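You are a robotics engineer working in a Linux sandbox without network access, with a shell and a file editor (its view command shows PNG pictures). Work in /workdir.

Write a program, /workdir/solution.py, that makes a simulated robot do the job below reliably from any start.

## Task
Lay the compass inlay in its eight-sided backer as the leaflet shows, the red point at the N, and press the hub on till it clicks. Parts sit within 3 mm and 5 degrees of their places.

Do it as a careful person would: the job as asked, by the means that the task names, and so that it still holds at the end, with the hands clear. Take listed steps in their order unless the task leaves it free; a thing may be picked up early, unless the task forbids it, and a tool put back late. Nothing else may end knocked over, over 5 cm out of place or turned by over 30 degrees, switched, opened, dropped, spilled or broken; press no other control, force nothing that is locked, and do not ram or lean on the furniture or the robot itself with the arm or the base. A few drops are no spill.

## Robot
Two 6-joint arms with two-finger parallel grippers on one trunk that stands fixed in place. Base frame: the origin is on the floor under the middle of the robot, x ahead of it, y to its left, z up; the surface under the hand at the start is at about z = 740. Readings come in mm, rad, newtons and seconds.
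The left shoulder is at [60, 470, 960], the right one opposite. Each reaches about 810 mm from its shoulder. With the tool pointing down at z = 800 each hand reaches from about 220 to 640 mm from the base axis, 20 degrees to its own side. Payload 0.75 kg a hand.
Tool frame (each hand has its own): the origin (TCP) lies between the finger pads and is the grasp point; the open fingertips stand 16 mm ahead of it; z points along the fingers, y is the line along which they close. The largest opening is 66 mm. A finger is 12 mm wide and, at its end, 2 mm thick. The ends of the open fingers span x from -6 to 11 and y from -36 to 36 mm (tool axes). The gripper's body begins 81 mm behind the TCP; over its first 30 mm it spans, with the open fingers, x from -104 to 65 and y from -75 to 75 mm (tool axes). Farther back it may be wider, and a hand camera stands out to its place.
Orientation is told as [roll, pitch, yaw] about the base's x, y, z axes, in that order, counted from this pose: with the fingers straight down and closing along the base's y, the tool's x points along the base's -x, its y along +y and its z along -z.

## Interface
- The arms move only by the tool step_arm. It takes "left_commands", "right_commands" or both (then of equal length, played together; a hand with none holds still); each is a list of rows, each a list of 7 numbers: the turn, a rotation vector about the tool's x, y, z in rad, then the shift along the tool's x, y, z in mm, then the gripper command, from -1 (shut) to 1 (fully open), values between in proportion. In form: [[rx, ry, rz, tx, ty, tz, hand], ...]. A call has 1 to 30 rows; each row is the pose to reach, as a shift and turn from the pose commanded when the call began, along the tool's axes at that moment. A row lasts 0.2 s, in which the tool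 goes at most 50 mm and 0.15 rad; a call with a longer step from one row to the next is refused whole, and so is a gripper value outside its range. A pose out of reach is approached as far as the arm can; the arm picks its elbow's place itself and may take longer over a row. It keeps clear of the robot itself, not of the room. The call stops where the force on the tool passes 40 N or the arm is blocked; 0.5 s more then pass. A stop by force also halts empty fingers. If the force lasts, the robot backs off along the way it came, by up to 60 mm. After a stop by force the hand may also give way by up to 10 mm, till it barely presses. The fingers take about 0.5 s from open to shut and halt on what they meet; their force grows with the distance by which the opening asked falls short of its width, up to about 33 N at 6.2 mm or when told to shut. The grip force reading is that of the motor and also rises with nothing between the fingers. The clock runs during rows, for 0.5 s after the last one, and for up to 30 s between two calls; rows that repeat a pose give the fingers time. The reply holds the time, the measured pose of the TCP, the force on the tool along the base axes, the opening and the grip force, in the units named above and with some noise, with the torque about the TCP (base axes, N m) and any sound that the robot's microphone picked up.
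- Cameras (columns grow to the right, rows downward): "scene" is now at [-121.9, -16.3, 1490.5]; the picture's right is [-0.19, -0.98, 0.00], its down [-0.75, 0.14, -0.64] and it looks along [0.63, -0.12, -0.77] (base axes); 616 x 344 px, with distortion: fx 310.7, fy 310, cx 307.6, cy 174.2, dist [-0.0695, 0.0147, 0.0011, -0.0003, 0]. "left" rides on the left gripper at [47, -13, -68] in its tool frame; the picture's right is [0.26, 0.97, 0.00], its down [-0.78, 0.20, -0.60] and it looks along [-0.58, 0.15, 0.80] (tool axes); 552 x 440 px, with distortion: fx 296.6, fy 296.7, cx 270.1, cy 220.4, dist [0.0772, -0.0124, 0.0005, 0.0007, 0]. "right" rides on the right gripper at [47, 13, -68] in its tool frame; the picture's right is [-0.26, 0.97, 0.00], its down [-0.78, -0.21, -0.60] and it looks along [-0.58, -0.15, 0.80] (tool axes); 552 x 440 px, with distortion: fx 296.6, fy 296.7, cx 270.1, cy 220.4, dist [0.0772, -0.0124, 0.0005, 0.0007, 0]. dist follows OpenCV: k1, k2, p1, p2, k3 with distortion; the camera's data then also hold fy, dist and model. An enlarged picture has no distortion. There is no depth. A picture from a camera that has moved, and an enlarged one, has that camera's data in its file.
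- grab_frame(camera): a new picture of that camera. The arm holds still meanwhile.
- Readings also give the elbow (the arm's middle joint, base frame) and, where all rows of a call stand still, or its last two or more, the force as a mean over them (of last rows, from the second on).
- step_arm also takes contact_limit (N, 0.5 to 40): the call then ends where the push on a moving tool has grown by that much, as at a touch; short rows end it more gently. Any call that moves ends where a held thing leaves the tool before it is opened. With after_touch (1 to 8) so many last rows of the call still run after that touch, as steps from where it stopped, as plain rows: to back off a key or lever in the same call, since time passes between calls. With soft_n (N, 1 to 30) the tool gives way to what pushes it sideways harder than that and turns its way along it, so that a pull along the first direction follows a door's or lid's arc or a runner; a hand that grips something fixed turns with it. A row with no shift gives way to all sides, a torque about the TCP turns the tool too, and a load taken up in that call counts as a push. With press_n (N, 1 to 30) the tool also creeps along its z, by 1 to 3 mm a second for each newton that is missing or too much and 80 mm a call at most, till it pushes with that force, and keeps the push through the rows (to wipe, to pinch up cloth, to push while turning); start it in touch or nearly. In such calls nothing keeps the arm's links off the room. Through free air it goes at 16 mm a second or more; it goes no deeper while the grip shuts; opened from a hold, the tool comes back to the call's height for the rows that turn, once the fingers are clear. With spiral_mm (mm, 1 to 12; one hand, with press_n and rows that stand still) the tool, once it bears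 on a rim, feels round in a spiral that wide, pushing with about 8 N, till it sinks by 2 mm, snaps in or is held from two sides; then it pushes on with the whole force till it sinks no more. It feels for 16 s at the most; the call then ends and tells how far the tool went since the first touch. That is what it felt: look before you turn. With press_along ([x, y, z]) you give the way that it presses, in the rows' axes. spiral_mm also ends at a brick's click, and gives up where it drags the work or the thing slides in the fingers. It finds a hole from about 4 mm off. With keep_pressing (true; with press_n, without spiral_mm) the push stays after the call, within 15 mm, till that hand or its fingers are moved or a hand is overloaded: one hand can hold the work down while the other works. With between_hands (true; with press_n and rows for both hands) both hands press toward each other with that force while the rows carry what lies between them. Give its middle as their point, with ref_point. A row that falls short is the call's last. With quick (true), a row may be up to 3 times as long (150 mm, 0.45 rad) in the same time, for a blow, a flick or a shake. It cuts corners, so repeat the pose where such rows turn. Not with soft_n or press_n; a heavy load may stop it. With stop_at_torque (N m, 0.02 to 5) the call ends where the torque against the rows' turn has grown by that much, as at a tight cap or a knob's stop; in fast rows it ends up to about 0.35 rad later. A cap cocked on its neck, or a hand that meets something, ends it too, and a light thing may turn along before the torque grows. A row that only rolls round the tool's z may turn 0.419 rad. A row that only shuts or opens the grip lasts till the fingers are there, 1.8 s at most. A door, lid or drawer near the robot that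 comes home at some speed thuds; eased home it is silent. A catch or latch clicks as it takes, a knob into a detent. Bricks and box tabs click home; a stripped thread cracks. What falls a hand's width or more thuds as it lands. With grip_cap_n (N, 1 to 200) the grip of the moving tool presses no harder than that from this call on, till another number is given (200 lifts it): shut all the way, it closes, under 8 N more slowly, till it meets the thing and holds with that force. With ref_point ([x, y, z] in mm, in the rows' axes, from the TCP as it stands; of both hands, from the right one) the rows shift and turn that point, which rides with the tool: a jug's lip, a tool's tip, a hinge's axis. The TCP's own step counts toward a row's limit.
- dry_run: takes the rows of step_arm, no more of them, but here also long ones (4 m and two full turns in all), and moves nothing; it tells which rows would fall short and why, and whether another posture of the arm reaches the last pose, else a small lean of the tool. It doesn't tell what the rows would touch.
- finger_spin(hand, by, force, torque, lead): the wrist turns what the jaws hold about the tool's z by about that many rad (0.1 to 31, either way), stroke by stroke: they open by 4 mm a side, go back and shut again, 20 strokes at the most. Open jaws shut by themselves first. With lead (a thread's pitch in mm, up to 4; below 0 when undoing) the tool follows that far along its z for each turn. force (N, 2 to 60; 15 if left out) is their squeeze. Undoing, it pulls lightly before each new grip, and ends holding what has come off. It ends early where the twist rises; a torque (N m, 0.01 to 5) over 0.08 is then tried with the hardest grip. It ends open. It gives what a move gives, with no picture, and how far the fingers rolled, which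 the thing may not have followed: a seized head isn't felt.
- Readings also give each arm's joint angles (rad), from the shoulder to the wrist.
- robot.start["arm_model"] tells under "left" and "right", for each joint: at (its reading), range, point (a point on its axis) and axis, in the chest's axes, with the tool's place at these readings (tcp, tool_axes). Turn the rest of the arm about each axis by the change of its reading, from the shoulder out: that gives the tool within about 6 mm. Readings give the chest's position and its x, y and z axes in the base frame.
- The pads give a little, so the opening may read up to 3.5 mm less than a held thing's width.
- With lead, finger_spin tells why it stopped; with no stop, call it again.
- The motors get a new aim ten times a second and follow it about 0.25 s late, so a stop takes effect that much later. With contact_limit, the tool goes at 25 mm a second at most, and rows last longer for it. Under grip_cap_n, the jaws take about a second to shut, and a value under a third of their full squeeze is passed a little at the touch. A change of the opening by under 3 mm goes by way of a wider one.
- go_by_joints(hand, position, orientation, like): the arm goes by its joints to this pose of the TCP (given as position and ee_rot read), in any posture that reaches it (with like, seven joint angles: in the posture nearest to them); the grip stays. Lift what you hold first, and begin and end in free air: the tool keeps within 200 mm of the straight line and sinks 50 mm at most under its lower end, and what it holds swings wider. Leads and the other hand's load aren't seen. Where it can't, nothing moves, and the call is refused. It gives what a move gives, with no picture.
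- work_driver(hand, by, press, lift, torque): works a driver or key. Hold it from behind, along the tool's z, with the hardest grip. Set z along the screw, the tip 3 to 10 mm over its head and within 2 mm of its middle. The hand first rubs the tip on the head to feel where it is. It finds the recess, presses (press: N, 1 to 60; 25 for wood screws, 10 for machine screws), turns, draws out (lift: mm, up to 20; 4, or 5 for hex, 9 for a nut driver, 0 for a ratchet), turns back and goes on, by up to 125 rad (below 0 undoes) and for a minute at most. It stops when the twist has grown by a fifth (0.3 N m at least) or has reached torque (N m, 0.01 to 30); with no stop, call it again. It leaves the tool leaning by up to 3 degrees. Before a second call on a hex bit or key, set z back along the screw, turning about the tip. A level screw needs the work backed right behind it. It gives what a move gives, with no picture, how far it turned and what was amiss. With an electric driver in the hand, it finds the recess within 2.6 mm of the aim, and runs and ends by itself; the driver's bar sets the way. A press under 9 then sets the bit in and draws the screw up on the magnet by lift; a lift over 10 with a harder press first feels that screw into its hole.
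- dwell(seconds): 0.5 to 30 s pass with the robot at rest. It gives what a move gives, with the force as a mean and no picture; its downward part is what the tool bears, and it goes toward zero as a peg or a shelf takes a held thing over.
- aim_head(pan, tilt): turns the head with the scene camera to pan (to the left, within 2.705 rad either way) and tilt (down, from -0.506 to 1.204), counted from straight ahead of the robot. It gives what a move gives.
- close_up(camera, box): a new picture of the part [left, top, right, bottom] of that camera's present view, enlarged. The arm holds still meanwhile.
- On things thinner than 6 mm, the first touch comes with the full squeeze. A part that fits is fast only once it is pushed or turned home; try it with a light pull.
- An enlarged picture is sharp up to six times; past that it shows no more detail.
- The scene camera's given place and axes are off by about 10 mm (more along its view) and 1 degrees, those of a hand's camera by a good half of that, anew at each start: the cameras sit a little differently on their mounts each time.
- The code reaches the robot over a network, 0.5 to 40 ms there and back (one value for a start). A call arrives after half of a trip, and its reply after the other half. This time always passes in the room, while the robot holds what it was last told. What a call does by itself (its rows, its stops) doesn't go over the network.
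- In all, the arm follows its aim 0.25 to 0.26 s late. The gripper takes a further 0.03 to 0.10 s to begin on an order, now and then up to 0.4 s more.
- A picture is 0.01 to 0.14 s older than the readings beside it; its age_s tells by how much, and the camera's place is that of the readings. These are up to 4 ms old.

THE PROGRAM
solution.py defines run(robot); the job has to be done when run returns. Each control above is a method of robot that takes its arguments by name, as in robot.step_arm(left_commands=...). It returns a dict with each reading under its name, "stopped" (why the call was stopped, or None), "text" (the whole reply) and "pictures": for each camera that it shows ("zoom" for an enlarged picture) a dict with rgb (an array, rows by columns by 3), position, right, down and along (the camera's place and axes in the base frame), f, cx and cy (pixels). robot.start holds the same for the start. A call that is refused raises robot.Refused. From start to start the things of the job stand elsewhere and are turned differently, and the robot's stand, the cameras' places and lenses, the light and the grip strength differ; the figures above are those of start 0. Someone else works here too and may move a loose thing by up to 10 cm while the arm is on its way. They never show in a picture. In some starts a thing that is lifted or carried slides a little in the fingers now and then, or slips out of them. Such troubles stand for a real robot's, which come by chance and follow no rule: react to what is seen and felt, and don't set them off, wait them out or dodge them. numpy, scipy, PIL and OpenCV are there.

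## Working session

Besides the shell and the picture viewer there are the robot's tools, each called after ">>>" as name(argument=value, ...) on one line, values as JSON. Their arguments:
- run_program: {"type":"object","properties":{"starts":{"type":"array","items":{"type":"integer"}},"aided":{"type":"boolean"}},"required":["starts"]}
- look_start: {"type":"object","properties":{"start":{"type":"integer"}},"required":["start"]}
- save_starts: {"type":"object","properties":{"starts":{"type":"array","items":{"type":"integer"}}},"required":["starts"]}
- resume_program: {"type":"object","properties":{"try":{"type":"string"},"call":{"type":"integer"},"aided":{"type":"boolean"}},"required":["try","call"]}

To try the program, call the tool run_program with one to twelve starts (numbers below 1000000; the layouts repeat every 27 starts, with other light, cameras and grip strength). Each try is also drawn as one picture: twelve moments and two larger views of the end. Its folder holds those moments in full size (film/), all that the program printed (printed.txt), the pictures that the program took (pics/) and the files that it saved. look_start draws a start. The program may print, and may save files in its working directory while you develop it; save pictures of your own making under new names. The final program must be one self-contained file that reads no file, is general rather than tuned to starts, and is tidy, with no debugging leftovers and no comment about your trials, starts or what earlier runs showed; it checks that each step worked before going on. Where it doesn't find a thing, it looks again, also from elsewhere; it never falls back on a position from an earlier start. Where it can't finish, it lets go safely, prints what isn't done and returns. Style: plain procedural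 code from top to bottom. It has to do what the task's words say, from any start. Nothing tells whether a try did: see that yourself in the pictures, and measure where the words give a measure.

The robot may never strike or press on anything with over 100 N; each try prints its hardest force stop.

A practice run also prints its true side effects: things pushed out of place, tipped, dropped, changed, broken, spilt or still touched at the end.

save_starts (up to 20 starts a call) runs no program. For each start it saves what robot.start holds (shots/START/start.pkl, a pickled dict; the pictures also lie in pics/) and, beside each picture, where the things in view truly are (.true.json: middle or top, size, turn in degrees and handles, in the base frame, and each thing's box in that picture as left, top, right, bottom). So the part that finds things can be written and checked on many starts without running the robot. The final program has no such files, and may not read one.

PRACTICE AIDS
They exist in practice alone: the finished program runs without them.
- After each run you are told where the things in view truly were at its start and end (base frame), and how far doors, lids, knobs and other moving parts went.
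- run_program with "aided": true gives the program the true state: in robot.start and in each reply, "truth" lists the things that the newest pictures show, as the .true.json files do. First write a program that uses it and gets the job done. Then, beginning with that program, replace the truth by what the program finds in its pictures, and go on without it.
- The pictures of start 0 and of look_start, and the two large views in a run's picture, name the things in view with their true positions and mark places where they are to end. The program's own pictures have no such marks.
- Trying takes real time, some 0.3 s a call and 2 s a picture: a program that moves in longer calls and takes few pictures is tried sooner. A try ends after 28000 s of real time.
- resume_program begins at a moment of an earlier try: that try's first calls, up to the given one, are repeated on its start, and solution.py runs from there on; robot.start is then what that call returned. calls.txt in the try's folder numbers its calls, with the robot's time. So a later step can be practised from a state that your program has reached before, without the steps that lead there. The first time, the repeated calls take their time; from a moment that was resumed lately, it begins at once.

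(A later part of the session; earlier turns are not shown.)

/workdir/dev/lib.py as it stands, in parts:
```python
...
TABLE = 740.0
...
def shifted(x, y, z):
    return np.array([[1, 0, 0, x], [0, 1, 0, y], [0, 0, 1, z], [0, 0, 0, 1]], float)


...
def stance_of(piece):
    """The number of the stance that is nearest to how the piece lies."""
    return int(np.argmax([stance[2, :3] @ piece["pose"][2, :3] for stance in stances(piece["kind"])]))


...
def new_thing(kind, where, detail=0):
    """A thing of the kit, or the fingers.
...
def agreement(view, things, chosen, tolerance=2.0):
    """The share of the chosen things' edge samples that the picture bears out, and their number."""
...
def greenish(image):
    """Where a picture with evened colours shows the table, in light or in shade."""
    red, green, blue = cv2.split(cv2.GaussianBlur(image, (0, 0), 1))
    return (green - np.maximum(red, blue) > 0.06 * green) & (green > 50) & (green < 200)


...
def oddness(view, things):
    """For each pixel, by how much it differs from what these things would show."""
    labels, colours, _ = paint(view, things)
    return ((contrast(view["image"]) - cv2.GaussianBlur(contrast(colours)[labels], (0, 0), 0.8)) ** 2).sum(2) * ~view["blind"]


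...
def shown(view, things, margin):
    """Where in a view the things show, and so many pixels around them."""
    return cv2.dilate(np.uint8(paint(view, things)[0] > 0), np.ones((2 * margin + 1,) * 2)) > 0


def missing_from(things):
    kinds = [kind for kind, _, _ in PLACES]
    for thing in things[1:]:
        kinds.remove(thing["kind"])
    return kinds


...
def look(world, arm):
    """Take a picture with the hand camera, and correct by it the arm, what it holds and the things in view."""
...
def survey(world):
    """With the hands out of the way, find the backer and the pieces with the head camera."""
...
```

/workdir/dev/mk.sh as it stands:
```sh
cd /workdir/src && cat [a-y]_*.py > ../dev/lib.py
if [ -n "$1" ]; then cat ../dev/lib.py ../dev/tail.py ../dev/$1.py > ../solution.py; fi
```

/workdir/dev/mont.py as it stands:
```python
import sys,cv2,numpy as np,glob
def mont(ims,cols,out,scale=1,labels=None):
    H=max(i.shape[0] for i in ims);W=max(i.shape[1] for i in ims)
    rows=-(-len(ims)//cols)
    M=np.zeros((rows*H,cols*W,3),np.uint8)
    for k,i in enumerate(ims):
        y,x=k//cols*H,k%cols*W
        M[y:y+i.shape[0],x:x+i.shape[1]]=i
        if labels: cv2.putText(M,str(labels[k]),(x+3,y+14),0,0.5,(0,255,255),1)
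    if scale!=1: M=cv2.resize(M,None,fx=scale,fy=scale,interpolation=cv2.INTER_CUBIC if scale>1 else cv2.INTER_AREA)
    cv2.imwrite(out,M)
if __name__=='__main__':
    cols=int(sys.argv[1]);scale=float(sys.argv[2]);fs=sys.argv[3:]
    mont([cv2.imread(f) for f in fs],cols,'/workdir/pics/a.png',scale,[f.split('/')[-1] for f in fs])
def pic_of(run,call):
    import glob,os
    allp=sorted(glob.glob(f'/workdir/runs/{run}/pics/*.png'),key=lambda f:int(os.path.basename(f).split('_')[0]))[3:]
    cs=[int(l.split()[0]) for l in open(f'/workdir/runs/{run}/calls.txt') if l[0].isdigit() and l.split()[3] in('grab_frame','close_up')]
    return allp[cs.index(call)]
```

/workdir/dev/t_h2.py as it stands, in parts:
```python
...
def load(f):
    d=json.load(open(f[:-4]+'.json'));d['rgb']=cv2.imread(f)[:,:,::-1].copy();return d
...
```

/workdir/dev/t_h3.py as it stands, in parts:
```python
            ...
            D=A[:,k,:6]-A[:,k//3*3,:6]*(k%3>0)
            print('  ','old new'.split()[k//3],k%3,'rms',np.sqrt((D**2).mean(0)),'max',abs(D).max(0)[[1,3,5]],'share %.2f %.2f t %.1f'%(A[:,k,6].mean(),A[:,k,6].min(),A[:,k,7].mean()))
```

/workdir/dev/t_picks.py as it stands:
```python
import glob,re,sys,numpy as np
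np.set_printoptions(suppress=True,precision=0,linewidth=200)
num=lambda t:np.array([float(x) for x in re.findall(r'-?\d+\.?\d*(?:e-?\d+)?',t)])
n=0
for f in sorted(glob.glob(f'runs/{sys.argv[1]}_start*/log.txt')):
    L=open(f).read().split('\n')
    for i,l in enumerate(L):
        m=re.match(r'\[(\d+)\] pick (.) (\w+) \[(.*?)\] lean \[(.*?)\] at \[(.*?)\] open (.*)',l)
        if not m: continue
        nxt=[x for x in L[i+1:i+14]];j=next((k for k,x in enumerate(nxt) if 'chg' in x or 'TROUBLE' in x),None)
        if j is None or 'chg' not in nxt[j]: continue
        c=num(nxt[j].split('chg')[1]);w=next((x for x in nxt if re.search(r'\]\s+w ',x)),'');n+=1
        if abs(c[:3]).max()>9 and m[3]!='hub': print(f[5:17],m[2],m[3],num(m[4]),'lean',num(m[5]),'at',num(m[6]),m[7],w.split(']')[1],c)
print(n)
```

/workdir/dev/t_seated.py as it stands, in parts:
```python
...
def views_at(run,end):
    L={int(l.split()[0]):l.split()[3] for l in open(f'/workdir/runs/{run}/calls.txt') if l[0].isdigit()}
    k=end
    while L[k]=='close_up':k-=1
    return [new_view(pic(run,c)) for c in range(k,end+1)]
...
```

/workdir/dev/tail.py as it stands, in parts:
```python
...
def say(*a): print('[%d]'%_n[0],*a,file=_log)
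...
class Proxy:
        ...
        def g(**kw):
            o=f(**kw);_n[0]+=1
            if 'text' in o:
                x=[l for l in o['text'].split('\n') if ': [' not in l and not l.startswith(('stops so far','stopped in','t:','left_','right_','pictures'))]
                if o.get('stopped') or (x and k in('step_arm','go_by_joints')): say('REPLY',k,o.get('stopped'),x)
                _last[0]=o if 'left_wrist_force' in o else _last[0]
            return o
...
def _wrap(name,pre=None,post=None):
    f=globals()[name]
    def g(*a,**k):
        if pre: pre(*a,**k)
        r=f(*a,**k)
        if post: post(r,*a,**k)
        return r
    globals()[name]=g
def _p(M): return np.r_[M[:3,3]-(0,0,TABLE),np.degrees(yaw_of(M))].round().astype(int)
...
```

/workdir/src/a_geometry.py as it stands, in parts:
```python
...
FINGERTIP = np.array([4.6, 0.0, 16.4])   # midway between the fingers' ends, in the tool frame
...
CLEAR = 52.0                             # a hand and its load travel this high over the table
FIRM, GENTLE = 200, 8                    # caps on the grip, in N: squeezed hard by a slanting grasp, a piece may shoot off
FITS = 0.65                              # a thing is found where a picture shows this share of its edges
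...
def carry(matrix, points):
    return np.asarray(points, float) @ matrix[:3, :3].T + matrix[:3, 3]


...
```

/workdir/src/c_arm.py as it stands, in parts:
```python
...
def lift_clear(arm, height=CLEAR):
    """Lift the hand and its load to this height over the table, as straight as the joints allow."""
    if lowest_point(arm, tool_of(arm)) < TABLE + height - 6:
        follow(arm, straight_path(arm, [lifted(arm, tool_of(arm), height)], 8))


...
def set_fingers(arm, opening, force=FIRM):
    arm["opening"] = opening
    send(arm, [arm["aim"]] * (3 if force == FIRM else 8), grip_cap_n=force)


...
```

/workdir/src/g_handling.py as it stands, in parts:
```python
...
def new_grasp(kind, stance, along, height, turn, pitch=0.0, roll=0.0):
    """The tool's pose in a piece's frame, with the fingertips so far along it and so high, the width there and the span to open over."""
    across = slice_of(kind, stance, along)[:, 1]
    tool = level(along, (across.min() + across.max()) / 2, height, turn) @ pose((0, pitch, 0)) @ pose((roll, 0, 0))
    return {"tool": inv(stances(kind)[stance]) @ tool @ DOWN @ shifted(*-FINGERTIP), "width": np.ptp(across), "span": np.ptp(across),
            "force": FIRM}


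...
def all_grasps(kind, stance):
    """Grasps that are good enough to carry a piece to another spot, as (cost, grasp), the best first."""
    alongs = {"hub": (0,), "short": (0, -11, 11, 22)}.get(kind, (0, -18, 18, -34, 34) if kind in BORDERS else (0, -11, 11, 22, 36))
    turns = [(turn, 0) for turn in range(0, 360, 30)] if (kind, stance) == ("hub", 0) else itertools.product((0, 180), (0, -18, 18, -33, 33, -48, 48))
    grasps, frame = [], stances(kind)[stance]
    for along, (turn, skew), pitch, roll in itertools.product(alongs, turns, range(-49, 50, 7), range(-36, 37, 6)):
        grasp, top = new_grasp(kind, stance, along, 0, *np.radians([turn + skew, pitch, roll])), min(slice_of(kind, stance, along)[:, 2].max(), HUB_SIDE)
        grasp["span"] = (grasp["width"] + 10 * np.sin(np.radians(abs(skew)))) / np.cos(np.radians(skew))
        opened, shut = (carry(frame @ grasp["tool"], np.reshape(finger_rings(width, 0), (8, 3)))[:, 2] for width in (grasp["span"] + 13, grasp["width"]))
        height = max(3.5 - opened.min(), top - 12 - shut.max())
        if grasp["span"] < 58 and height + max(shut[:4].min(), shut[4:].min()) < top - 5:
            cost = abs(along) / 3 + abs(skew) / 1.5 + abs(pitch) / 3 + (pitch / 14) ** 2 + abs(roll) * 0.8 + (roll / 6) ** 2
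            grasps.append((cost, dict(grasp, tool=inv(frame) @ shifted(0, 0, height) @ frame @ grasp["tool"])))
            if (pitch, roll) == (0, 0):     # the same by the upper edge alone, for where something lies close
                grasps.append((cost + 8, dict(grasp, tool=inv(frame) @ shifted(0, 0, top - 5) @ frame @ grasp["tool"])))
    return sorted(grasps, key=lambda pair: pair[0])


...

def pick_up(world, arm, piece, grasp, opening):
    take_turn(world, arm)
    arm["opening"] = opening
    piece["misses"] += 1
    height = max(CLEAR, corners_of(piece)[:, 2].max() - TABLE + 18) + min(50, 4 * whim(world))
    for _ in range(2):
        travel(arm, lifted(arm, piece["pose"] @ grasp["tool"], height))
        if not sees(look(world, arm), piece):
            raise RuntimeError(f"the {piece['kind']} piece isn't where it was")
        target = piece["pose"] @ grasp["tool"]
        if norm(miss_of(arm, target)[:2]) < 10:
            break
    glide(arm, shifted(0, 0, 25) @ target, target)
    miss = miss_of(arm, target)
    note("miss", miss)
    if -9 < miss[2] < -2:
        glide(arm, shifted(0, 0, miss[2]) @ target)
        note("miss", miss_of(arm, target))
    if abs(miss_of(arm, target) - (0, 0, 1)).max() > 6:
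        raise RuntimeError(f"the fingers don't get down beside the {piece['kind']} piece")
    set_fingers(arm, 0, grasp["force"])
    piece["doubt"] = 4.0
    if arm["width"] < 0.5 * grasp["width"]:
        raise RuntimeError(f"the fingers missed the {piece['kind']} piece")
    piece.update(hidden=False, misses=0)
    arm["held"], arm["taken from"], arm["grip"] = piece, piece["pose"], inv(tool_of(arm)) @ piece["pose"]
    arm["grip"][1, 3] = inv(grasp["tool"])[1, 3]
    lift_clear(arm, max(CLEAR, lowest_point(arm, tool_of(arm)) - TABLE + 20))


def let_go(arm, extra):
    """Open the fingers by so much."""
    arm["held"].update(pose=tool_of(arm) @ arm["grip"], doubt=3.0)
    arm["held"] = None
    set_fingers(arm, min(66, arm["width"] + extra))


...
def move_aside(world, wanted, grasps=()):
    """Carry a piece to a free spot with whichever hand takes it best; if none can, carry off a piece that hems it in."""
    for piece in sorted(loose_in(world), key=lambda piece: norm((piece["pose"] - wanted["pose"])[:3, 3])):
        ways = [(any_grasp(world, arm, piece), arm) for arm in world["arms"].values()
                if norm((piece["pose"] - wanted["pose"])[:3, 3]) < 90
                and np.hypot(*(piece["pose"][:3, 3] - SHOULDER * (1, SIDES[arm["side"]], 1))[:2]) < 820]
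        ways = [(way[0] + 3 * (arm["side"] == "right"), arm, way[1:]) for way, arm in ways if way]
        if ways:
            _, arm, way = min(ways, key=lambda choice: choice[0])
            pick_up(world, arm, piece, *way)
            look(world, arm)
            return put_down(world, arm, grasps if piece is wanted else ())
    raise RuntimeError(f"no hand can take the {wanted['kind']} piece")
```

```bash
cd /workdir && cat dev/main_skew.py dev/t_skew.py dev/tail.py dev/main0.py; grep -n "def agreement" -A22 src/b_vision.py; ls runs | tail -30
```

```text
def run(robot):
    robot=Proxy(robot)
    world = {"robot": robot, "things": [new_thing("backer", shifted(0, 0, TABLE))], "way": empty_map() > 0, "last seen": {},
             "head": None, "room": None, "stale": True, "troubles": 0, "lost": 0, "pushes": 0}
    world["arms"] = {side: new_arm(world, side) for side in SIDES}
    aim_head(robot,0);survey(world);arm=world['arms']['left'];calibrate(world,arm);rng=np.random.default_rng(3);safe=True
    for trial in range(48):
        try:
            if not safe: make_safe(world);safe=True
            if world['stale']: survey(world)
            force=(8,5,200)[trial%3] if trial>=24 else (8,5)[trial%2]
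            P=[p for p in loose_in(world) if p['kind']=='long' and stance_of(p)==0 and lies_flat(p)]
            if trial: P.sort(key=lambda p:rng.random())
            else: P.sort(key=lambda p:-p['pose'][0,3])
            found=None
            for p in P:
                H=heights_round(world,p)
                if trial==0: found=(p,*any_grasp(world,arm,p)[1:]);break
                G=[g for c,g in all_grasps('long',0) if g['span']>1.7*g['width'] and abs(carry(g['tool'],FINGERTIP)[0]+8)<1 and 0.72<-g['tool'][2,2]<0.85 and 0.12<abs(g['tool'][2,1])<0.3]
                for k in rng.permutation(len(G)):
                    o=room_to_grasp(arm,H,p['pose'],G[k])
                    if o and hand_room(world,p['pose']@G[k]['tool'])>20: found=(p,G[k],o);break
                if found: break
            if not found: say('none');continue
            p,g,o=found;say('TRIAL',trial,'force',force,'span',round(g['span']))
            pick_up(world,arm,p,dict(g,force=force),o);say('gripF',_last[0]['left_grip_force'])
            look(world,arm);put_down(world,arm)
            q=p['pose'].copy();v=look(world,arm);say('RESULT',sees(v,p),_d(inv(q)@p['pose']))
        except (RuntimeError,ValueError,robot.Refused) as e:
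            note('TROUBLE '+repr(e));safe=False
import sys,re,glob
for f in sorted(glob.glob(f'runs/{sys.argv[1]}_start*/log.txt')):
    T=open(f).read().split('TRIAL')[1:];print(f)
    for t in T:
        g=lambda p:(re.search(p,t) or [0,'-'])[1]
        print(t.split('\n')[0][:12].ljust(12),re.sub(' +',' ',' '.join(['ln',g(r'lean \[(.*?)\]'),'w',g(r'  w (\S+) of'),'F',g(r'gripF (\S+)'),g(r'held (True|False)'),g(r'chg (\[.*?\])'),g(r'RESULT (True|False)'),g(r'TROUBLE \w+\((.{50})')])))

# ======================================================== development harness
import os, sys, pickle, time, traceback
sys.path.insert(0,'/workdir/dev')
np.set_printoptions(suppress=True,precision=1,linewidth=200)
_log=open('log.txt','w',buffering=1)
def say(*a): print('[%d]'%_n[0],*a,file=_log)
_n=[0];_t0=time.time()
class Proxy:
    def __init__(s,r): s.r=r;s.start=r.start;s.Refused=r.Refused
    def __getattr__(s,k):
        f=getattr(s.r,k)
        def g(**kw):
            o=f(**kw);_n[0]+=1
            if 'text' in o:
                x=[l for l in o['text'].split('\n') if ': [' not in l and not l.startswith(('stops so far','stopped in','t:','left_','right_','pictures'))]
                if o.get('stopped') or (x and k in('step_arm','go_by_joints')): say('REPLY',k,o.get('stopped'),x)
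                _last[0]=o if 'left_wrist_force' in o else _last[0]
            return o
        return g
_last=[None]
def _draw(view,things):
    im=np.clip(view['image'],0,255).astype(np.uint8)[:,:,::-1].copy()
    sm,_=edge_samples(view,things,things)
    if len(sm['at']):
        off,ok=find_edges(view,sm,3)
        for x,o in zip(sm['at'],ok&(abs(off)<2)): cv2.circle(im,tuple(np.round(x).astype(int)),1,(0,255,0) if o else (255,0,255),-1)
    return im
def _wrap(name,pre=None,post=None):
    f=globals()[name]
    def g(*a,**k):
        if pre: pre(*a,**k)
        r=f(*a,**k)
        if post: post(r,*a,**k)
        return r
    globals()[name]=g
def _p(M): return np.r_[M[:3,3]-(0,0,TABLE),np.degrees(yaw_of(M))].round().astype(int)
def _d(M): t=twist(M);return np.r_[np.degrees(t[:3]),t[3:]]
def _look(v,world,arm):
    os.makedirs('dbg',exist_ok=True);cv2.imwrite('dbg/%04d.jpg'%_n[0],_draw(dict(v,blind=v.get('clear',v['blind'])),world['things']))
    T=tool_of(arm);T0=inv(arm['offset'])@T
    say('  look',arm['side'][0],'found',len(v['found']),'stale' if world['stale'] else '','off',np.degrees(twist(arm['offset'])[:3]),(T-T0)[:3,3],*(['held',v['holds'],'w',arm['width'],'chg',_d(inv(_g[0])@arm['grip'])] if arm['held'] else []))
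_g=[None]
_wrap('look',lambda w,a:_g.__setitem__(0,a['grip']),_look)
def _mt(world,rough): os.makedirs('dbg',exist_ok=True);cv2.imwrite('dbg/%04d_s.jpg'%_n[0],_draw(rough,world['things']))
_wrap('map_table',_mt)
_wrap('survey',None,lambda r,w:say('survey',len(w['things']),'backer',_p(w['things'][0]['pose']),'missing',missing_from(w['things']),'strays',[(p['kind'],stance_of(p),_p(base_of(p)),round(np.degrees(tilt_of(base_of(p))))) for p in loose_in(w) if stance_of(p) or not lies_flat(p)],'%.0fs'%(time.time()-_t0)))
_wrap('pick_up',lambda w,a,p,g,o:say('pick',a['side'][0],p['kind'],_p(p['pose']),'lean',np.degrees(np.arcsin((p['pose']@g['tool'])[2,:2])),'at',carry(g['tool'],FINGERTIP),'open',o),lambda r,w,a,p,g,o:say('  w',a['width'],'of %.1f'%g['width']))
_wrap('draw_backer',lambda w,g:say('slide',g),lambda r,w,g:say('  slid',_p(w['things'][0]['pose'])))
def note(tag,*a):
    if tag in('over','in'):
        arm,world,place=a;say('  '+tag,_d(inv(seat_of(world,place))@tool_of(arm)@arm['grip']),'F',_last[0]['left_wrist_force'])
    elif tag=='force': say('  F',_last[0]['left_wrist_force'],_last[0]['right_wrist_force'])
    elif tag.startswith('TROUBLE'): say('!!',tag)
    else: say('  '+tag,*[np.round(np.array(x,float),2) for x in a])
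def _strip(world): return {**world,'robot':None,'arms':{k:{**a,'robot':None,'world':None} for k,a in world['arms'].items()}}
def checkpoint(world,name):
    say('== checkpoint',name,'%.0fs'%(time.time()-_t0));os.makedirs('ck',exist_ok=True);pickle.dump((_n[0],_strip(world)),open('ck/%s.pkl'%name,'wb'))
def restore(robot,path):
    _n[0],world=pickle.load(open(path,'rb'));world['robot']=robot
    for a in world['arms'].values(): a['robot']=robot;a['world']=world
    return world

_wrap('seek',None,lambda r,w:say('seek',missing_from(w['things'])))
_wrap('lay',None,lambda r,w,p:checkpoint(w,str(p+1)))
_run=run
def run(robot):
    try: _run(Proxy(robot))
    except Exception: say(traceback.format_exc());print(traceback.format_exc()[-300:])
    say('END %.0fs'%(time.time()-_t0))

116:def agreement(view, things, chosen, tolerance=2.0):
117-    """The share of the chosen things' edge samples that the picture bears out, and their number."""
118-    samples, _ = edge_samples(view, things, chosen, 3)
119-    if len(samples["at"]) == 0:
120-        return 0.0, 0
121-    offsets, real = find_edges(view, samples, tolerance + 1)
122-    return np.mean(real & (abs(offsets) < tolerance)), len(offsets)
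123-
124-
125-def new_group(members, frame, spread):
126-    """Things that move as one, about a frame, by about so much in each of the six ways (or with this covariance)."""
127-    spread = np.asarray(spread, float)
128-    return {"members": members, "frame": frame.copy(), "moved": np.zeros(6),
129-            "covariance": np.diag(spread ** 2 + 1e-12) if spread.ndim == 1 else spread}
130-
131-
132-def motion_of(group, moved):
133-    return group["frame"] @ untwist(moved) @ inv(group["frame"])
134-
135-
136-def search(view, things, group, tries=1500):
137-    """Move a group to where its edges suit the picture best, by a random search from coarse to fine."""
138-    samples, expected = edge_samples(view, things, group["members"])
037_start36
037_start40
037_start44
038_start27
038_start29
038_start31
038_start35
038_start38
038_start39
038_start57
038_start67
039_start0
040_start37
040_start41
040_start42
040_start43
040_start45
040_start46
040_start58
040_start60
041_start45
041_start54
041_start55
041_start56
041_start59
041_start61
041_start62
041_start63
042_start32
042_start5
```

```bash
cd /workdir && python3 dev/t_skew.py 042 | head -110; python3 dev/t_picks.py '04[01]*' | tail -40
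```

```text
runs/042_start32/log.txt
 0 force 8 s ln -35. 14.7 w 34.1 F 6.8 True [ 0.3 -0.6 34.6 5.9 8.7 -0. ] True -
 1 force 5 s ln -42. 8.9 w 33.9 F 6.3 True [ 3.1 -1.1 -17.3 5.7 -2.5 1.5] True -
 2 force 8 s ln -35. -9.8 w 32.5 F 7.2 False [ 0. 0. -0. 0. 0. 0.] True -
 3 force 5 s ln -35. 9.8 w 27.1 F 5.5 False [-0. -0. 0. 0. -0. 0.] True -
 4 force 8 s ln 35. 9.8 w - F - - - - 'stopped in row 7 (left hand): the held thing left
 5 force 5 s ln -35. -14.7 w 26.5 F 5.6 True [ 1.3 1.3 35.2 -8. 0.2 2.8] True -
 6 force 8 s ln -35. -9.8 w 32.4 F 7.3 True [-2.7 -1.8 21.4 8.9 5.9 2. ] True -
 7 force 5 s ln 35. -14.7 w - F - - - - 'stopped in row 3 (left hand): the held thing left
 8 force 8 s ln -42. -8.9 w 26.6 F 6.4 True [ 0.5 0.1 36.7 -6.7 0.1 -0. ] True -
 9 force 5 s ln -35. 9.8 w - F - - - - -
 10 force 8  ln 35. -9.8 w 32.3 F 7.1 True [-0.3 -0.5 33.7 11.2 14.5 0.1] True -
 11 force 5  ln -35. 9.8 w 33.2 F 3.7 True [ 0.1 -1.3 39.3 2. 7.1 0.4] True -
 12 force 8  ln 35. 14.7 w 32.0 F 8.0 True [-15.2 0.4 -33.8 1. -12.9 6.7] True -
 13 force 5  ln 35. -14.7 w 32.6 F 4.3 True [ 1.3 0.3 37.3 3.8 9.5 7.2] True -
 14 force 8  ln 35. 14.7 w - F - - - - 'stopped in row 4 (left hand): the held thing left
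 15 force 5  ln 35. -9.8 w 33.0 F 6.3 True [ 1.2 0.4 32.9 6.1 8.5 0.1] True -
 16 force 8  ln 35. 14.7 w 34.3 F 7.9 True [-5.4 -4. 20.9 9.3 2.5 -1.1] True -
 17 force 5  ln 35. -9.8 w 34.0 F 3.7 True [ 0. 0.1 32.9 4.3 5.5 0.1] True -
 18 force 8  ln -35. -9.8 w 33.5 F 8.7 True [ 4.9 1.3 20.2 3.9 4.3 -0.9] True -
 19 force 5  ln -35. 9.8 w - F - False [-0. 0. -0. -0. -0. 0.] - 'stopped in row 4 (left hand): the held thing left
 21 force 5  ln 35. -14.7 w - F - - - - 'stopped in row 7 (left hand): the held thing left
 22 force 8  ln -35. 9.8 w - F - False [-0. 0. 0. -0. 0. -0.] - 'stopped in row 4 (left hand): the held thing left
 24 force 8  ln 35. 14.7 w - F - - - - 'stopped in row 4 (left hand): the held thing left
 25 force 5  ln 35. -9.8 w 32.6 F 3.1 True [-0.2 -0.3 35.9 6.9 9.4 0.4] True -
 26 force 20 ln -35. 14.7 w 23.0 F 32.7 False [-0. -0. 0. 0. -0. -0.] True -
 27 force 8  ln -35. 9.8 w 33.7 F 5.0 True [-0.6 0.2 37.2 1.5 5.7 -0.1] True -
 28 force 5  ln -35. 14.7 w 32.5 F 7.0 True [ 10. -0.2 -27.2 9.1 -6.4 2.7] True -
 29 force 20 ln 35. -9.8 w 20.6 F 33.0 False [ 0. -0. 0. 0. 0. 0.] True -
 30 force 8  ln -35. -9.8 w 33.8 F 7.5 True [ -0. 0.6 -31.7 6. -7.4 -0.4] True -
 31 force 5  ln -35. 14.7 w 33.2 F 4.4 True [ 0.6 0.1 35.5 6.4 9.8 0.2] True -
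 32 force 20 ln -35. -9.8 w 26.6 F 33.2 True [ 1.7 3.6 44.2 -5.4 3.5 5.8] True -
 33 force 8  ln 35. -14.7 w 26.1 F 7.5 True [-3.2 0.4 49.5 -7.5 -2. 0.4] True -
 34 force 5  ln 35. -9.8 w - F - False [ 0. -0. 0. -0. -0. 0.] - 'stopped in row 4 (left hand): the held thing left
 36 force 8  ln -35. -9.8 w - F - - - - 'stopped in row 5 (left hand): the held thing left
 37 force 5  ln 35. 9.8 w 26.0 F 4.0 True [ 2.5 0.5 35.9 -6.5 0.7 -0.2] True -
 38 force 20 ln 35. 14.7 w 31.4 F 32.7 True [-12. -2.9 28. 8.5 5.8 3.5] True -
 39 force 8  ln -35. 9.8 w 33.1 F 5.9 True [ 0.4 -0.1 31.8 7.2 8.6 0.1] True -
 40 force 5  ln 35. 9.8 w 33.9 F 6.2 True [-0.9 -1.6 20.9 5.1 3.2 0.5] True -
 41 force 20 ln -42. 8.9 w 26.3 F 33.2 False [-0. -0. 0. 0. 0. 0.] True -
 42 force 8  ln 35. -14.7 w 24.9 F 7.4 True [ -0.6 0.3 -36.8 -8.9 1. 0.8] True -
 43 force 5  ln -42. -8.9 w 27.6 F 4.4 True [ 0.9 0.1 37.2 -3.7 2.5 -0.1] True -
 44 force 20 ln 35. 14.7 w 23.0 F 33.1 True [ 5.6 2.6 35. -10.7 -1. 1.6] True -
 45 force 8  ln -42. 8.9 w 33.5 F 7.7 True [ 1.6 -0. -19.3 7.4 -4.5 1. ] True -
 46 force 5  ln -42. 8.9 w 33.6 F 7.3 True [ 2.2 -0. -19.7 6. -3.3 1.1] True -
 47 force 20 ln -35. -9.8 w 20.3 F 32.3 False [ 0. 0. 0. -0. 0. 0.] True -
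runs/042_start5/log.txt
 0 force 8 s ln -42. -8.9 w 17.8 F 6.4 True [ 1.5 -1.5 -49.5 -6.8 12.2 0.8] True -
 1 force 5 s ln 35. -14.7 w 33.5 F 5.0 True [ -1.6 -0.2 -25. 6.7 -6.7 0.3] True -
 2 force 8 s ln -35. -9.8 w - F - - - - 'stopped in row 7 (left hand): the held thing left
 3 force 5 s ln 35. -14.7 w - F - False [-0. 0. 0. -0. -0. -0.] - 'stopped in row 4 (left hand): the held thing left
 5 force 5 s ln 35. -9.8 w 34.8 F 4.3 True [-0.7 -0.2 34. 3.9 7.4 -0.3] True -
 6 force 8 s ln -35. 14.7 w - F - - - - 'stopped in row 4 (left hand): the held thing left
 7 force 5 s ln -35. -9.8 w 34.7 F 3.7 True [ 3.3 1.4 18.1 2.6 2.2 -0.8] True -
 8 force 8 s ln 35. -14.7 w - F - - - - 'stopped in row 4 (left hand): the held thing left
 9 force 5 s ln 35. -14.7 w 25.6 F 5.5 True [ -2.2 0.6 -34.2 -8.3 0.4 0.9] True -
 10 force 8  ln -35. 14.7 w - F - - - - 'stopped in row 4 (left hand): the held thing left
 11 force 5  ln 35. -9.8 w 27.2 F 5.2 True [-3.9 -2.4 47. -4.1 1.1 -0.6] True -
 12 force 8  ln 35. 14.7 w 26.8 F 7.4 True [ 1.7 0.6 34.6 -6.5 0.5 0.9] True -
 13 force 5  ln 35. -14.7 w 33.0 F 4.2 True [ 0.6 -0.6 34.9 7.7 11.6 -1. ] True -
 14 force 8  ln 35. 9.8 w 33.3 F 8.0 True [-1.8 -1.3 19.5 6.9 4.2 -0. ] True -
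 15 force 5  ln 35. 14.7 w 33.3 F 3.8 True [-2.9 -1.4 26.3 8.5 7.5 1.1] True -
 16 force 8  ln 35. 14.7 w 20.8 F 7.1 False [-0. -0. 0. 0. -0. 0.] True -
 17 force 5  ln 35. 14.7 w 25.7 F 3.6 True [ 2. 0.4 34.7 -7.2 -0. 0.5] True -
 18 force 8  ln 35. -9.8 w 25.7 F 7.3 True [ -0.7 -0.5 -35.1 -6. -0.9 0.4] True -
 19 force 5  ln 35. 9.8 w 27.2 F 4.3 True [ 0.2 -0.5 36. -4.4 1.1 -0.6] True -
 20 force 8  ln -35. -14.7 w 23.5 F 6.9 True [ 6.6 3.2 41.2 -11.6 -1. 2.3] True -
 21 force 5  ln 35. 14.7 w 33.4 F 4.3 True [ 0.1 -0.1 26.7 8. 7.7 -0.5] True -
 22 force 8  ln 35. -9.8 w 34.9 F 7.3 True [ -3.7 0.9 -17.5 3.6 -3.2 -0.7] True -
 23 force 5  ln -42. -8.9 w 34.6 F 5.4 True [-1.4 -0.6 15. 5.7 2.1 1. ] True -
 24 force 8  ln 35. -14.7 w 25.4 F 8.1 True [ -2.7 1.5 -33.8 -8.8 0.2 1.4] True -
 25 force 5  ln -35. 14.7 w 29.6 F 4.1 False [ 0. -0. -0. 0. 0. 0.] True -
 26 force 20 ln -35. -9.8 w 33.2 F 20.4 True [-5. -3.6 18.2 5. 1.5 2.9] True -
 27 force 8  ln 35. 9.8 w 25.1 F 6.3 True [ 2.5 -1.2 -48.3 -9.4 3.3 -0.4] True -
 28 force 5  ln -35. 9.8 w - F - False [ 0. -0. 0. 0. -0. 0.] - 'stopped in row 4 (left hand): the held thing left
 30 force 8  ln -35. -14.7 w - F - - - - 'stopped in row 4 (left hand): the held thing left
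 31 force 5  ln -42. 8.9 w 33.0 F 4.6 True [ -5.4 1. -21.4 3.1 -3.7 -0.8] True -
 32 force 20 ln -35. 14.7 w 21.9 F 20.2 False [0. 0. 0. 0. 0. 0.] True -
 33 force 8  ln 35. 14.7 w 26.5 F 7.8 True [ 2.9 1. 34.5 -5.9 1.4 0.4] True -
 34 force 5  ln -35. -9.8 w 34.1 F 4.8 True [-2.7 -1.8 18.9 6. 3. 1.7] True -
 35 force 20 ln -35. 9.8 w 33.9 F 20.5 True [ 3.7 -2. -16.1 4.6 -1.2 2.4] True -
 36 force 8  ln 35. -14.7 w 33.5 F 6.3 True [ -2. 1. -25.7 3.4 -6.4 4.9] True -
 37 force 5  ln -35. 14.7 w 26.3 F 3.6 True [ -1.8 0.8 -33.4 -8. 1. 1.4] True -
 38 force 20 ln 35. -14.7 w 32.1 F 19.9 True [ 0.5 -0.6 35.3 8.9 13. 0.2] True -
 39 force 8  ln 35. -9.8 w 27.0 F 7.6 True [ -0.3 -0. -37.2 -4.9 -1.6 0.4] True -
 40 force 5  ln 35. 14.7 w 26.8 F 3.9 True [ 0.4 -0.6 35.6 -6.8 0.2 0.2] True -
 41 force 20 ln -35. 9.8 w 34.0 F 18.4 True [ -2. 0.9 -17.3 4.5 -2.9 0.3] True -
 42 force 8  ln -35. 9.8 w 33.1 F 7.1 True [ 3. -0.4 -20.7 6.8 -4.2 1.9] True -
 43 force 5  ln 35. 9.8 w 34.2 F 4.1 True [-5.8 -2.6 17.8 5.8 0.7 0.4] True -
 44 force 20 ln -35. -9.8 w 25.4 F 20.1 True [ 0.7 0.2 37. -7.3 -0.6 0.2] True -
 45 force 8  ln -35. 9.8 w 33.7 F 6.9 True [ -6. 3.2 -16.8 2.3 -2.9 -1.8] True -
 46 force 5  ln 35. -14.7 w - F - False [ 0. 0. 0. 0. 0. -0.] - 'stopped in row 3 (left hand): the held thing left
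040_start41/ l long [633. 486.   0. -34.] lean [28.  5.] at [-8.  0.  8.] 63.0    w 25.6 of 29.1 [  1.  -1. -31.  -6.  -0.  -0.]
040_start43/ l long [741. 415.   0.  85.] lean [ 0. 24.] at [ 3.  0. 12.] 41.0    w 25.8 of 23.9 [-10.   2.   3.  -2.  -1.  -1.]
040_start60/ l long [538. 536.   0.   6.] lean [ -0. -18.] at [-8.  0. 10.] 46.0    w 30.9 of 29.1 [10.  0. -4.  0. -0. -2.]
041_start61/ l long [748. 471.   0. -45.] lean [-14.  17.] at [ 3.  0. 11.] 41.0    w 23.7 of 23.9 [12.  3.  9. -2.  1.  2.]
504
```

```bash
cd /workdir && python3 - <<'P'
import sys;sys.path.insert(0,'dev');from sub import *
sub('g_handling.py',
('''"width": np.ptp(across), "span": np.ptp(across),
            "force": FIRM}''','''"width": np.ptp(across), "span": np.ptp(across),
            "aslant": False}'''),
('''        grasp["span"] = (grasp["width"] + 10 * np.sin(np.radians(abs(skew)))) / np.cos(np.radians(skew))
''','''        grasp.update(span=(grasp["width"] + 10 * np.sin(np.radians(abs(skew)))) / np.cos(np.radians(skew)), aslant=abs(skew) > 30)
'''),
('''def pick_up(world, arm, piece, grasp, opening):
    take_turn''','''def reach_for(world, arm, piece, grasp, opening):
    """Look at a piece from close by, and bring the open fingers down beside it."""
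    take_turn'''),
('''        raise RuntimeError(f"the fingers don't get down beside the {piece['kind']} piece")
    set_fingers(arm, 0, grasp["force"])
    piece["doubt"] = 4.0
''','''        raise RuntimeError(f"the fingers don't get down beside the {piece['kind']} piece")
    piece["doubt"] = 4.0


def straighten(world, arm, piece, grasp, opening):
    """Turn a piece that lies aslant between the fingers with a gentle pinch; from a firm one it might shoot off."""
    reach_for(world, arm, piece, grasp, opening)
    set_fingers(arm, 0, GENTLE)
    set_fingers(arm, opening)
    lift_clear(arm)
    world["stale"] = True


def pick_up(world, arm, piece, grasp, opening):
    reach_for(world, arm, piece, grasp, opening)
    set_fingers(arm, 0)
'''),
('''            pick_up(world, arm, piece, *way)
            look(world, arm)
''','''            if way[0]["aslant"] and piece["misses"] < 2:
                return straighten(world, arm, piece, *way)
            pick_up(world, arm, piece, *way)
            look(world, arm)
'''))
sub('a_geometry.py',('''FIRM, GENTLE = 200, 8                    # caps on the grip, in N: squeezed hard by a slanting grasp, a piece may shoot off''','''FIRM, GENTLE = 200, 8                    # caps on the grip, in N'''))
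s=open('dev/tail.py').read()
s=s.replace("_wrap('draw_backer'","_wrap('straighten',lambda w,a,p,g,o:say('straighten',a['side'][0],p['kind'],_p(p['pose']),'lean',np.degrees(np.arcsin((p['pose']@g['tool'])[2,:2])),'at',carry(g['tool'],FINGERTIP),'open',o))\n_wrap('draw_backer'")
open('dev/tail.py','w').write(s)
P
grep -n "^\[" runs/041_start59/log.txt | sed -n '/pick l long \[75/,$p' | cut -c1-220 | head -70
```

```text
(no output)
```

```bash
cd /workdir && cat dev/t_seated.py | head -40; cat dev/t_look.py | head -40; ls runs/041_start59/ck runs/041_start59/dbg | tr '\n' ' '
```

```text
import sys,pickle,json,glob,os,re
sys.path.insert(0,'/workdir/dev')
from lib import *
import lib
from mont import pic_of
from PIL import Image
np.set_printoptions(suppress=True,precision=2,linewidth=220)
def pic(run,call):
    f=pic_of(run,call);d=json.load(open(f[:-4]+'.json'));d['rgb']=np.array(Image.open(f).convert('RGB'));return d
def views_at(run,end):
    L={int(l.split()[0]):l.split()[3] for l in open(f'/workdir/runs/{run}/calls.txt') if l[0].isdigit()}
    k=end
    while L[k]=='close_up':k-=1
    return [new_view(pic(run,c)) for c in range(k,end+1)]
if __name__=='__main__':
  for run in sys.argv[1:]:
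    ends=sorted(int(os.path.basename(f)[:4]) for f in glob.glob(f'runs/{run}/dbg/*_s.jpg'))
    n,w=pickle.load(open(f'runs/{run}/ck/17.pkl','rb'))
    for e in [e for e in ends if e>n][:2]:
        views=views_at(run,e)
        view,rough=(even_colours(mosaic(views,s)) for s in(1.,2.))
        view['camera']=rough['camera']=w['head']@view['camera']
        if not still_there(view,assembly_of(w),assembly_of(w)): find_backer(view,rough,assembly_of(w))
        T=w['things'];near=cropped(rough,T[0]['pose'][:3,3],110);base=oddness(near,T).sum()
        T2=sorted(T[1:],key=lambda p:p['place'])
        print(run,e,'ag',np.array([agreement(view,T,[p])[0] for p in T2]))
        print('    gain',np.array([oddness(near,[t for t in T if t is not p]).sum()-base for p in T2]).round().astype(int))
    # pieces absent: use survey before hub / early with the later world
    early=[e for e in ends if e<n]
    for e in early[2:5]:
        views=views_at(run,e)
        view,rough=(even_colours(mosaic(views,s)) for s in(1.,2.))
        view['camera']=rough['camera']=w['head']@view['camera']
        n2,w2=pickle.load(open(f'runs/{run}/ck/17.pkl','rb'));T=assembly_of(w2)
        if not still_there(view,T[:1],T[:1]):continue
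        near=cropped(rough,T[0]['pose'][:3,3],110);base=oddness(near,T).sum()
        T2=sorted(T[1:],key=lambda p:p['place'])
        print('  early',e,'ag',np.array([agreement(view,T,[p])[0] for p in T2]))
        print('    gain',np.array([oddness(near,[t for t in T if t is not p]).sum()-base for p in T2]).round().astype(int))
from t_seated import *
st=pickle.load(open(f'/workdir/shots/1/start.pkl','rb'))
class Fake:
    def __init__(s,p): s.p=p
    def grab_frame(s,camera): return {'pictures':{camera:s.p}}
def setup(run,c,ck,side,width):
    n,w=pickle.load(open(f'runs/{run}/ck/{ck}.pkl','rb'))
    nominal=inv(read_tool(st,side))@new_view(st['pictures'][side])['camera']
    p=pic(run,c);w['robot']=Fake(p);arm=w['arms'][side];arm['world']=w
    arm['joints']=joints_for(side,new_view(p)['camera']@inv(nominal));arm['offset']=np.eye(4);arm['width']=width
    return w,arm
def off(arm):
    T=tool_of(arm);return np.r_[np.degrees(twist(arm['offset'])[:3]),(T-inv(arm['offset'])@T)[:3,3]]
if __name__=='__main__':
  for c in(455,472,616):
   for trial in range(3):
    w,arm=setup('040_start45',c,13,'left',54.)
    p=min(loose_in(w),key=lambda p:norm(p['pose'][:2,3]-(496,-404)));p['pose']=level(361,-28,TABLE,-np.pi/2);p['doubt']=3. if c==455 else 1.
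    if trial==1: w['things']=[t for t in w['things'] if t['kind']!='hub']
    if trial==2: w['things'][0]['doubt']=3.
    T0=tool_of(arm);v=look(w,arm);print(c,trial,sees(v,p),(tool_of(arm)-T0)[:3,3],off(arm)[:3],p['pose'][:2,3],agreement(v,w['things'],[p]),agreement(v,w['things'],assembly_of(w)),len(arm['sightings']))
runs/041_start59/ck: 1.pkl 2.pkl 3.pkl  runs/041_start59/dbg: 0012_s.jpg 0015.jpg 0017.jpg 0020.jpg 0022.jpg 0024.jpg 0029.jpg 0031.jpg 0034.jpg 0036.jpg 0038.jpg 0040.jpg 0044.jpg 0052.jpg 0056.jpg 0063.jpg 0067.jpg 0073.jpg 0077.jpg 0083.jpg 0087.jpg 0093.jpg 0097.jpg 0112_s.jpg 0115.jpg 0133_s.jpg 0136.jpg 0141.jpg 0147.jpg 0149.jpg 0154.jpg 0160.jpg 0162.jpg 0166.jpg 0172.jpg 0178.jpg 0184.jpg 0187.jpg 0204_s.jpg 0207.jpg 0220_s.jpg 0223.jpg 0225.jpg 0227.jpg 0239_s.jpg 0242.jpg 0244.jpg 0246.jpg 0259_s.jpg 0262.jpg 0264.jpg 0266.jpg 0268.jpg 0271.jpg 0284_s.jpg 0286.jpg 0289.jpg 0301_s.jpg 0303.jpg 0316_s.jpg 0319.jpg 0322.jpg 0335_s.jpg 0338.jpg 0341.jpg 0353_s.jpg 0356.jpg 0358.jpg 0361.jpg 0364.jpg 0368.jpg 
```

```bash
cd /workdir && sh dev/mk.sh main0 && awk '/checkpoint 3/{f=1} f' runs/041_start59/log.txt | grep -v "  look" | cut -c1-200 | head -70
```

```text
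[184] == checkpoint 3 443s
[184] pick l long [743 361   0 -99] lean [35.  14.7] at [-8.   0.  15.4] open 66.0
[188]   miss [-0.5  1.4 -1.5]
[189] REPLY step_arm stopped in row 3 (left hand): the held thing left the tool; the commanded pose is now the measured one []
[189] !! TROUBLE RuntimeError('stopped in row 3 (left hand): the held thing left the tool; the commanded pose is now the measured one')
[204] survey 17 backer [380 176   0  -3] missing ['long'] strays [] 508s
[204]   route 4.0 20.0 [323.8  57.9  59.3   0. ]
[207] seek ['long']
[207] !! TROUBLE RuntimeError('no long piece is found')
[220] survey 17 backer [380 176   0  -3] missing ['long'] strays [] 570s
[220]   route 4.0 20.0 [203.1  57.3  63.    0. ]
[227] seek ['long']
[227] !! TROUBLE RuntimeError('no long piece is found')
[239] survey 17 backer [380 176   0  -3] missing ['long'] strays [] 673s
[239]   route 4.0 20.0 [165.9  72.1  68.2   0. ]
[246] seek ['long']
[246] !! TROUBLE RuntimeError('no long piece is found')
[259] survey 17 backer [380 176   0  -3] missing ['long'] strays [] 747s
[259]   route 4.0 20.0 [114.3  58.9  71.    0. ]
[266]   route 1.0 9.45 [0.]
[268] seek []
[268] pick l long [509 615  12 -88] lean [ 14.  -11.6] at [-7.6  1.5 10.8] open 48.0
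[268]   route 9.0 -23.68 [ 62.1 142.  141.2 140.2 126.5 166.5 163.1  55.   59.6]
[271] !! TROUBLE RuntimeError("the long piece isn't where it was")
[272]   route 9.0 -23.82 [ 67.2 139.6 139.9 124.8 142.9 161.6 173.7  57.5  55.7]
[284] survey 17 backer [380 176   0  -3] missing ['long'] strays [] 867s
[286]   route 9.0 20.0 [331.8 354.5 427.6 232.9 362.7 542.5 666.3 163.4 168.4]
[289] seek []
[289] !! TROUBLE RuntimeError('no hand can take the long piece')
[301] survey 18 backer [380 176   0  -3] missing [] strays [('long', 2, array([572, 598,   0,  40]), 0)] 941s
[301] pick l long [ 559  601   12 -126] lean [-14.  -17.4] at [-7.4  2.7 10.8] open 44.0
[301]   route 1.0 -24.01 [0.]
[303] !! TROUBLE RuntimeError("the long piece isn't where it was")
[304]   route 9.0 -24.0 [32.7 49.9 58.9 23.1 21.8 80.6 89.3 39.2 34. ]
[316] survey 17 backer [380 176   0  -3] missing ['long'] strays [('short', 2, array([500, 408,   7,  98]), 39)] 1035s
[316]   route 8.0 20.0 [  18.9 1280.1 1212.2 1348.  1441.   695.4 1024.8    0. ]
[319] seek []
[319] pick l long [431 484  23 174] lean [-29.7 -10.8] at [28.   0.  16.6] open 35.0
[319]   route 9.0 -15.5 [232.1 285.1 229.6 366.1 254.4 329.7 224.9 202.9 138.7]
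[322] !! TROUBLE RuntimeError("the long piece isn't where it was")
[323]   route 9.0 -16.81 [ 94.  194.7 183.8   2.4  81.7 208.3 258.8 132.2 171.9]
[335] survey 17 backer [380 176   0  -3] missing ['long'] strays [('short', 2, array([503, 404,  -1,  83]), 38)] 1121s
[335]   route 9.0 19.26 [ 399.9 1858.7 1435.7 1461.4 1068.8 1271.5 1296.2   68.8    4.9]
[338] seek []
[338] pick l long [452 458  56   0] lean [0. 0.] at [ 3. -0. 12.] open 46.0
[338]   route 3.0 -35.29 [19.1 13.6  0. ]
[341] !! TROUBLE RuntimeError("the long piece isn't where it was")
[342]   route 1.0 -33.75 [0.]
[353] survey 16 backer [380 176   0  -3] missing ['long', 'short'] strays [] 1218s
[353]   route 8.0 20.0 [ 144.5 1490.2 1325.5 1349.3 1171.1 1066.   978.1    0. ]
[361] seek []
[361] pick l long [403 486  50  -7] lean [-7.3 12.6] at [-8.1  0.2 10.8] open 44.0
[361]   route 4.0 -30.53 [33.2  2.1  8.3  0. ]
[365]   miss [0.8 0.  1.9]
[367]   w 30.1 of 21.6
[368]   held [ 0.   0.   0.   0.1  0.   0.   0.   0.1  0.1  0.1 -0.1 -0.1]
[368]   put [361.4 -58.1] -35.84 0.0
[368]   route 9.0 -23.93 [ 18.    2.7  34.3  34.1  11.8  32.2  45.7 121.2 107.7]
[369] REPLY step_arm stopped in row 14 (left hand): the held thing left the tool; the commanded pose is now the measured one []
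[369] !! TROUBLE RuntimeError('stopped in row 14 (left hand): the held thing left the tool; the commanded pose is now the measured one')
[371]   route 1.0 -17.05 [0.]
[373] END 1325s
```

View /workdir/runs/041_start59/dbg/0301_s.jpg

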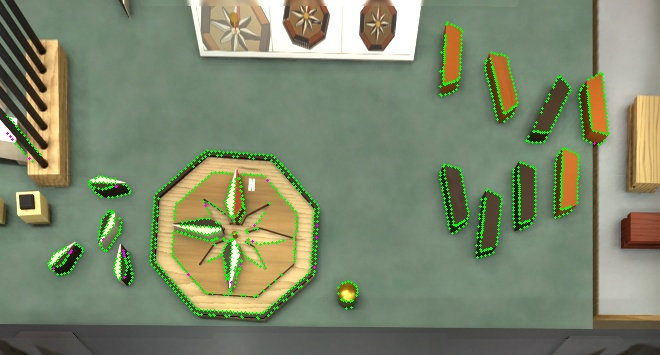

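```bash
cd /workdir && grep -H "strays \[(" runs/03[0-9]*/log.txt runs/04[0-9]*/log.txt | sed 's/runs\///; s/\/log.txt//; s/backer.*strays//; s/array//g; s/  */ /g' | cut -c1-150 | awk '{k=$1; sub(/:.*/,"",k); c[k]++; if (c[k]<=2) print}' | head -70
```

```text
032_start15:[198] survey 18 [('long', 0, ([511, 283, 21, -59]), 21)] 489s
033_start13:[597] survey 18 [('short', 2, ([433, 135, 16, -30]), 0)] 1005s
034_start0:[61] survey 18 [('short', 2, ([346, 314, 0, -69]), 0)] 163s
034_start0:[105] survey 18 [('orange', 1, ([ 341, -361, 0, 23]), 0)] 263s
034_start8:[60] survey 18 [('short', 1, ([ 349, 277, 0, -162]), 0)] 155s
034_start8:[127] survey 18 [('long', 1, ([498, 76, 16, -5]), 1)] 312s
035_start0:[95] survey 18 [('long', 0, ([497, 73, 16, -2]), 0)] 204s
035_start1:[61] survey 18 [('long', 1, ([623, 314, 0, 24]), 0)] 154s
035_start1:[86] survey 18 [('long', 1, ([435, 360, 0, 68]), 0)] 227s
035_start8:[60] survey 18 [('short', 2, ([350, 246, 0, 27]), 0)] 146s
035_start8:[127] survey 18 [('long', 0, ([492, 89, 16, -13]), 0)] 290s
036_start3:[114] survey 18 [('long', 1, ([686, 398, 0, -18]), 0)] 246s
036_start8:[59] survey 18 [('hub', 1, ([304, 216, 0, 58]), 0)] 124s
036_start8:[75] survey 18 [('hub', 1, ([304, 215, 0, 59]), 0)] 165s
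040_start42:[238] survey 18 [('long', 0, ([ 454, 251, 25, -106]), 15)] 489s
040_start42:[604] survey 18 [('orange', 0, ([302, 111, 19, 134]), 5)] 1070s
040_start46:[209] survey 18 [('long', 1, ([615, 340, 0, 122]), 0)] 409s
040_start46:[234] survey 18 [('long', 1, ([579, 323, 0, 20]), 0)] 465s
041_start54:[157] survey 18 [('north', 0, ([434, 182, 19, -4]), 14)] 395s
041_start59:[301] survey 18 [('long', 2, ([572, 598, 0, 40]), 0)] 941s
041_start59:[316] survey 17 [('short', 2, ([500, 408, 7, 98]), 39)] 1035s
```

```bash
cd /workdir && cat > dev/t_false.py <<'P'
from t_seated import *
import lib
def metrics(rough,things,piece):
    inside=shown(rough,[piece],0);ring=shown(rough,[piece],9)&~shown(rough,[piece],3)&~rough['blind']
    ok=greenish(rough['image'])|shown(rough,things,1)
    o=oddness(rough,things+[piece]);o0=oddness(rough,things)
    return 'ring %.2f in %.1f before %.1f ratio %.2f'%(ok[ring].mean(),o[inside].mean(),o0[inside].mean(),o[inside].sum()/o0[inside].sum())
_id=lib.identify
def ident(view,rough,things,at,kinds,tumbled):
    p=_id(view,rough,things,at,kinds,tumbled)
    if p is not None and tumbled: print('   ',p['kind'],stance_of(p),p['pose'][:3,3].round(),'share %.2f'%agreement(view,things+[p],[p])[0],metrics(rough,things,p),flush=True)
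    return p
lib.identify=ident
class R:
    def aim_head(s,**k):pass
def go(run,e):
    cks=[pickle.load(open(f,'rb')) for f in glob.glob(f'runs/{run}/ck/*.pkl')];cks=[c for c in cks if c[0]<e]
    if cks:
        w=max(cks,key=lambda c:c[0])[1]
        for t in w['things']: t.setdefault('misses',0);t.setdefault('hidden',False)
        for a in w['arms'].values(): a['parked']=True
        w.setdefault('last seen',{})
    else: w={"things":[new_thing("backer",shifted(0,0,TABLE))],"last seen":{},"head":None,'arms':{}}
    w['robot']=R();lib.head_views=lambda r:views_at(run,e)
    print(run,e,flush=True);lib.survey(w);print('    missing',missing_from(w['things']));return w
if __name__=='__main__':
  for a in sys.argv[1:]:
    run,e=a.split(':')
    try: w=go(run,int(e))
    except Exception as x: print('   ERR',repr(x))
P
(python3 dev/t_false.py 032_start15:198 033_start13:597 034_start0:61 034_start0:105 034_start8:60 034_start8:127 035_start1:61 035_start8:127 036_start3:114 > /tmp/f1.txt 2>&1 &) ; python3 dev/t_false.py 036_start8:59 040_start42:238 040_start42:604 040_start46:209 041_start54:157 041_start59:301 041_start59:316 041_start59:335 > /tmp/f2.txt 2>&1; sleep 20; cat /tmp/f1.txt /tmp/f2.txt
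```

```text
032_start15 198
    long 0 [515. 276. 760.] share 0.97 ring 1.00 in 1.4 before 15.5 ratio 0.09
    missing []
033_start13 597
   ERR IndexError('list index out of range')
034_start0 61
    short 2 [348. 320. 749.] share 0.99 ring 1.00 in 1.0 before 7.4 ratio 0.14
    missing []
034_start0 105
    orange 1 [ 338. -370.  756.] share 1.00 ring 1.00 in 0.7 before 21.0 ratio 0.03
    missing []
034_start8 60
    short 1 [341. 271. 749.] share 1.00 ring 1.00 in 1.0 before 8.1 ratio 0.13
    missing []
034_start8 127
    long 1 [497.  92. 768.] share 0.92 ring 1.00 in 1.6 before 11.4 ratio 0.14
    missing []
035_start1 61
    long 1 [626. 339. 752.] share 0.77 ring 0.99 in 2.1 before 11.5 ratio 0.19
    missing []
035_start8 127
    long 0 [491.  93. 756.] share 0.98 ring 1.00 in 1.4 before 12.0 ratio 0.11
    missing []
036_start3 114
    long 1 [703. 404. 752.] share 0.98 ring 1.00 in 1.1 before 9.7 ratio 0.11
    missing []
036_start8 59
    hub 3 [294. 219. 772.] share 0.91 ring 0.90 in 6.4 before 23.5 ratio 0.27
    short 0 [345. 264. 740.] share 0.99 ring 1.00 in 1.7 before 5.9 ratio 0.28
    missing []
040_start42 238
    long 0 [452. 243. 767.] share 0.95 ring 1.00 in 0.8 before 15.9 ratio 0.05
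    missing []
040_start42 604
    orange 0 [302. 111. 759.] share 0.99 ring 1.00 in 0.8 before 8.2 ratio 0.10
    missing []
040_start46 209
    long 1 [602. 341. 752.] share 0.98 ring 1.00 in 0.8 before 8.6 ratio 0.09
    missing []
041_start54 157
    north 0 [441. 183. 759.] share 0.95 ring 1.00 in 1.1 before 10.2 ratio 0.11
    missing []
041_start59 301
    missing ['long']
041_start59 316
    missing ['long', 'short']
041_start59 335
    missing ['long', 'short']
```

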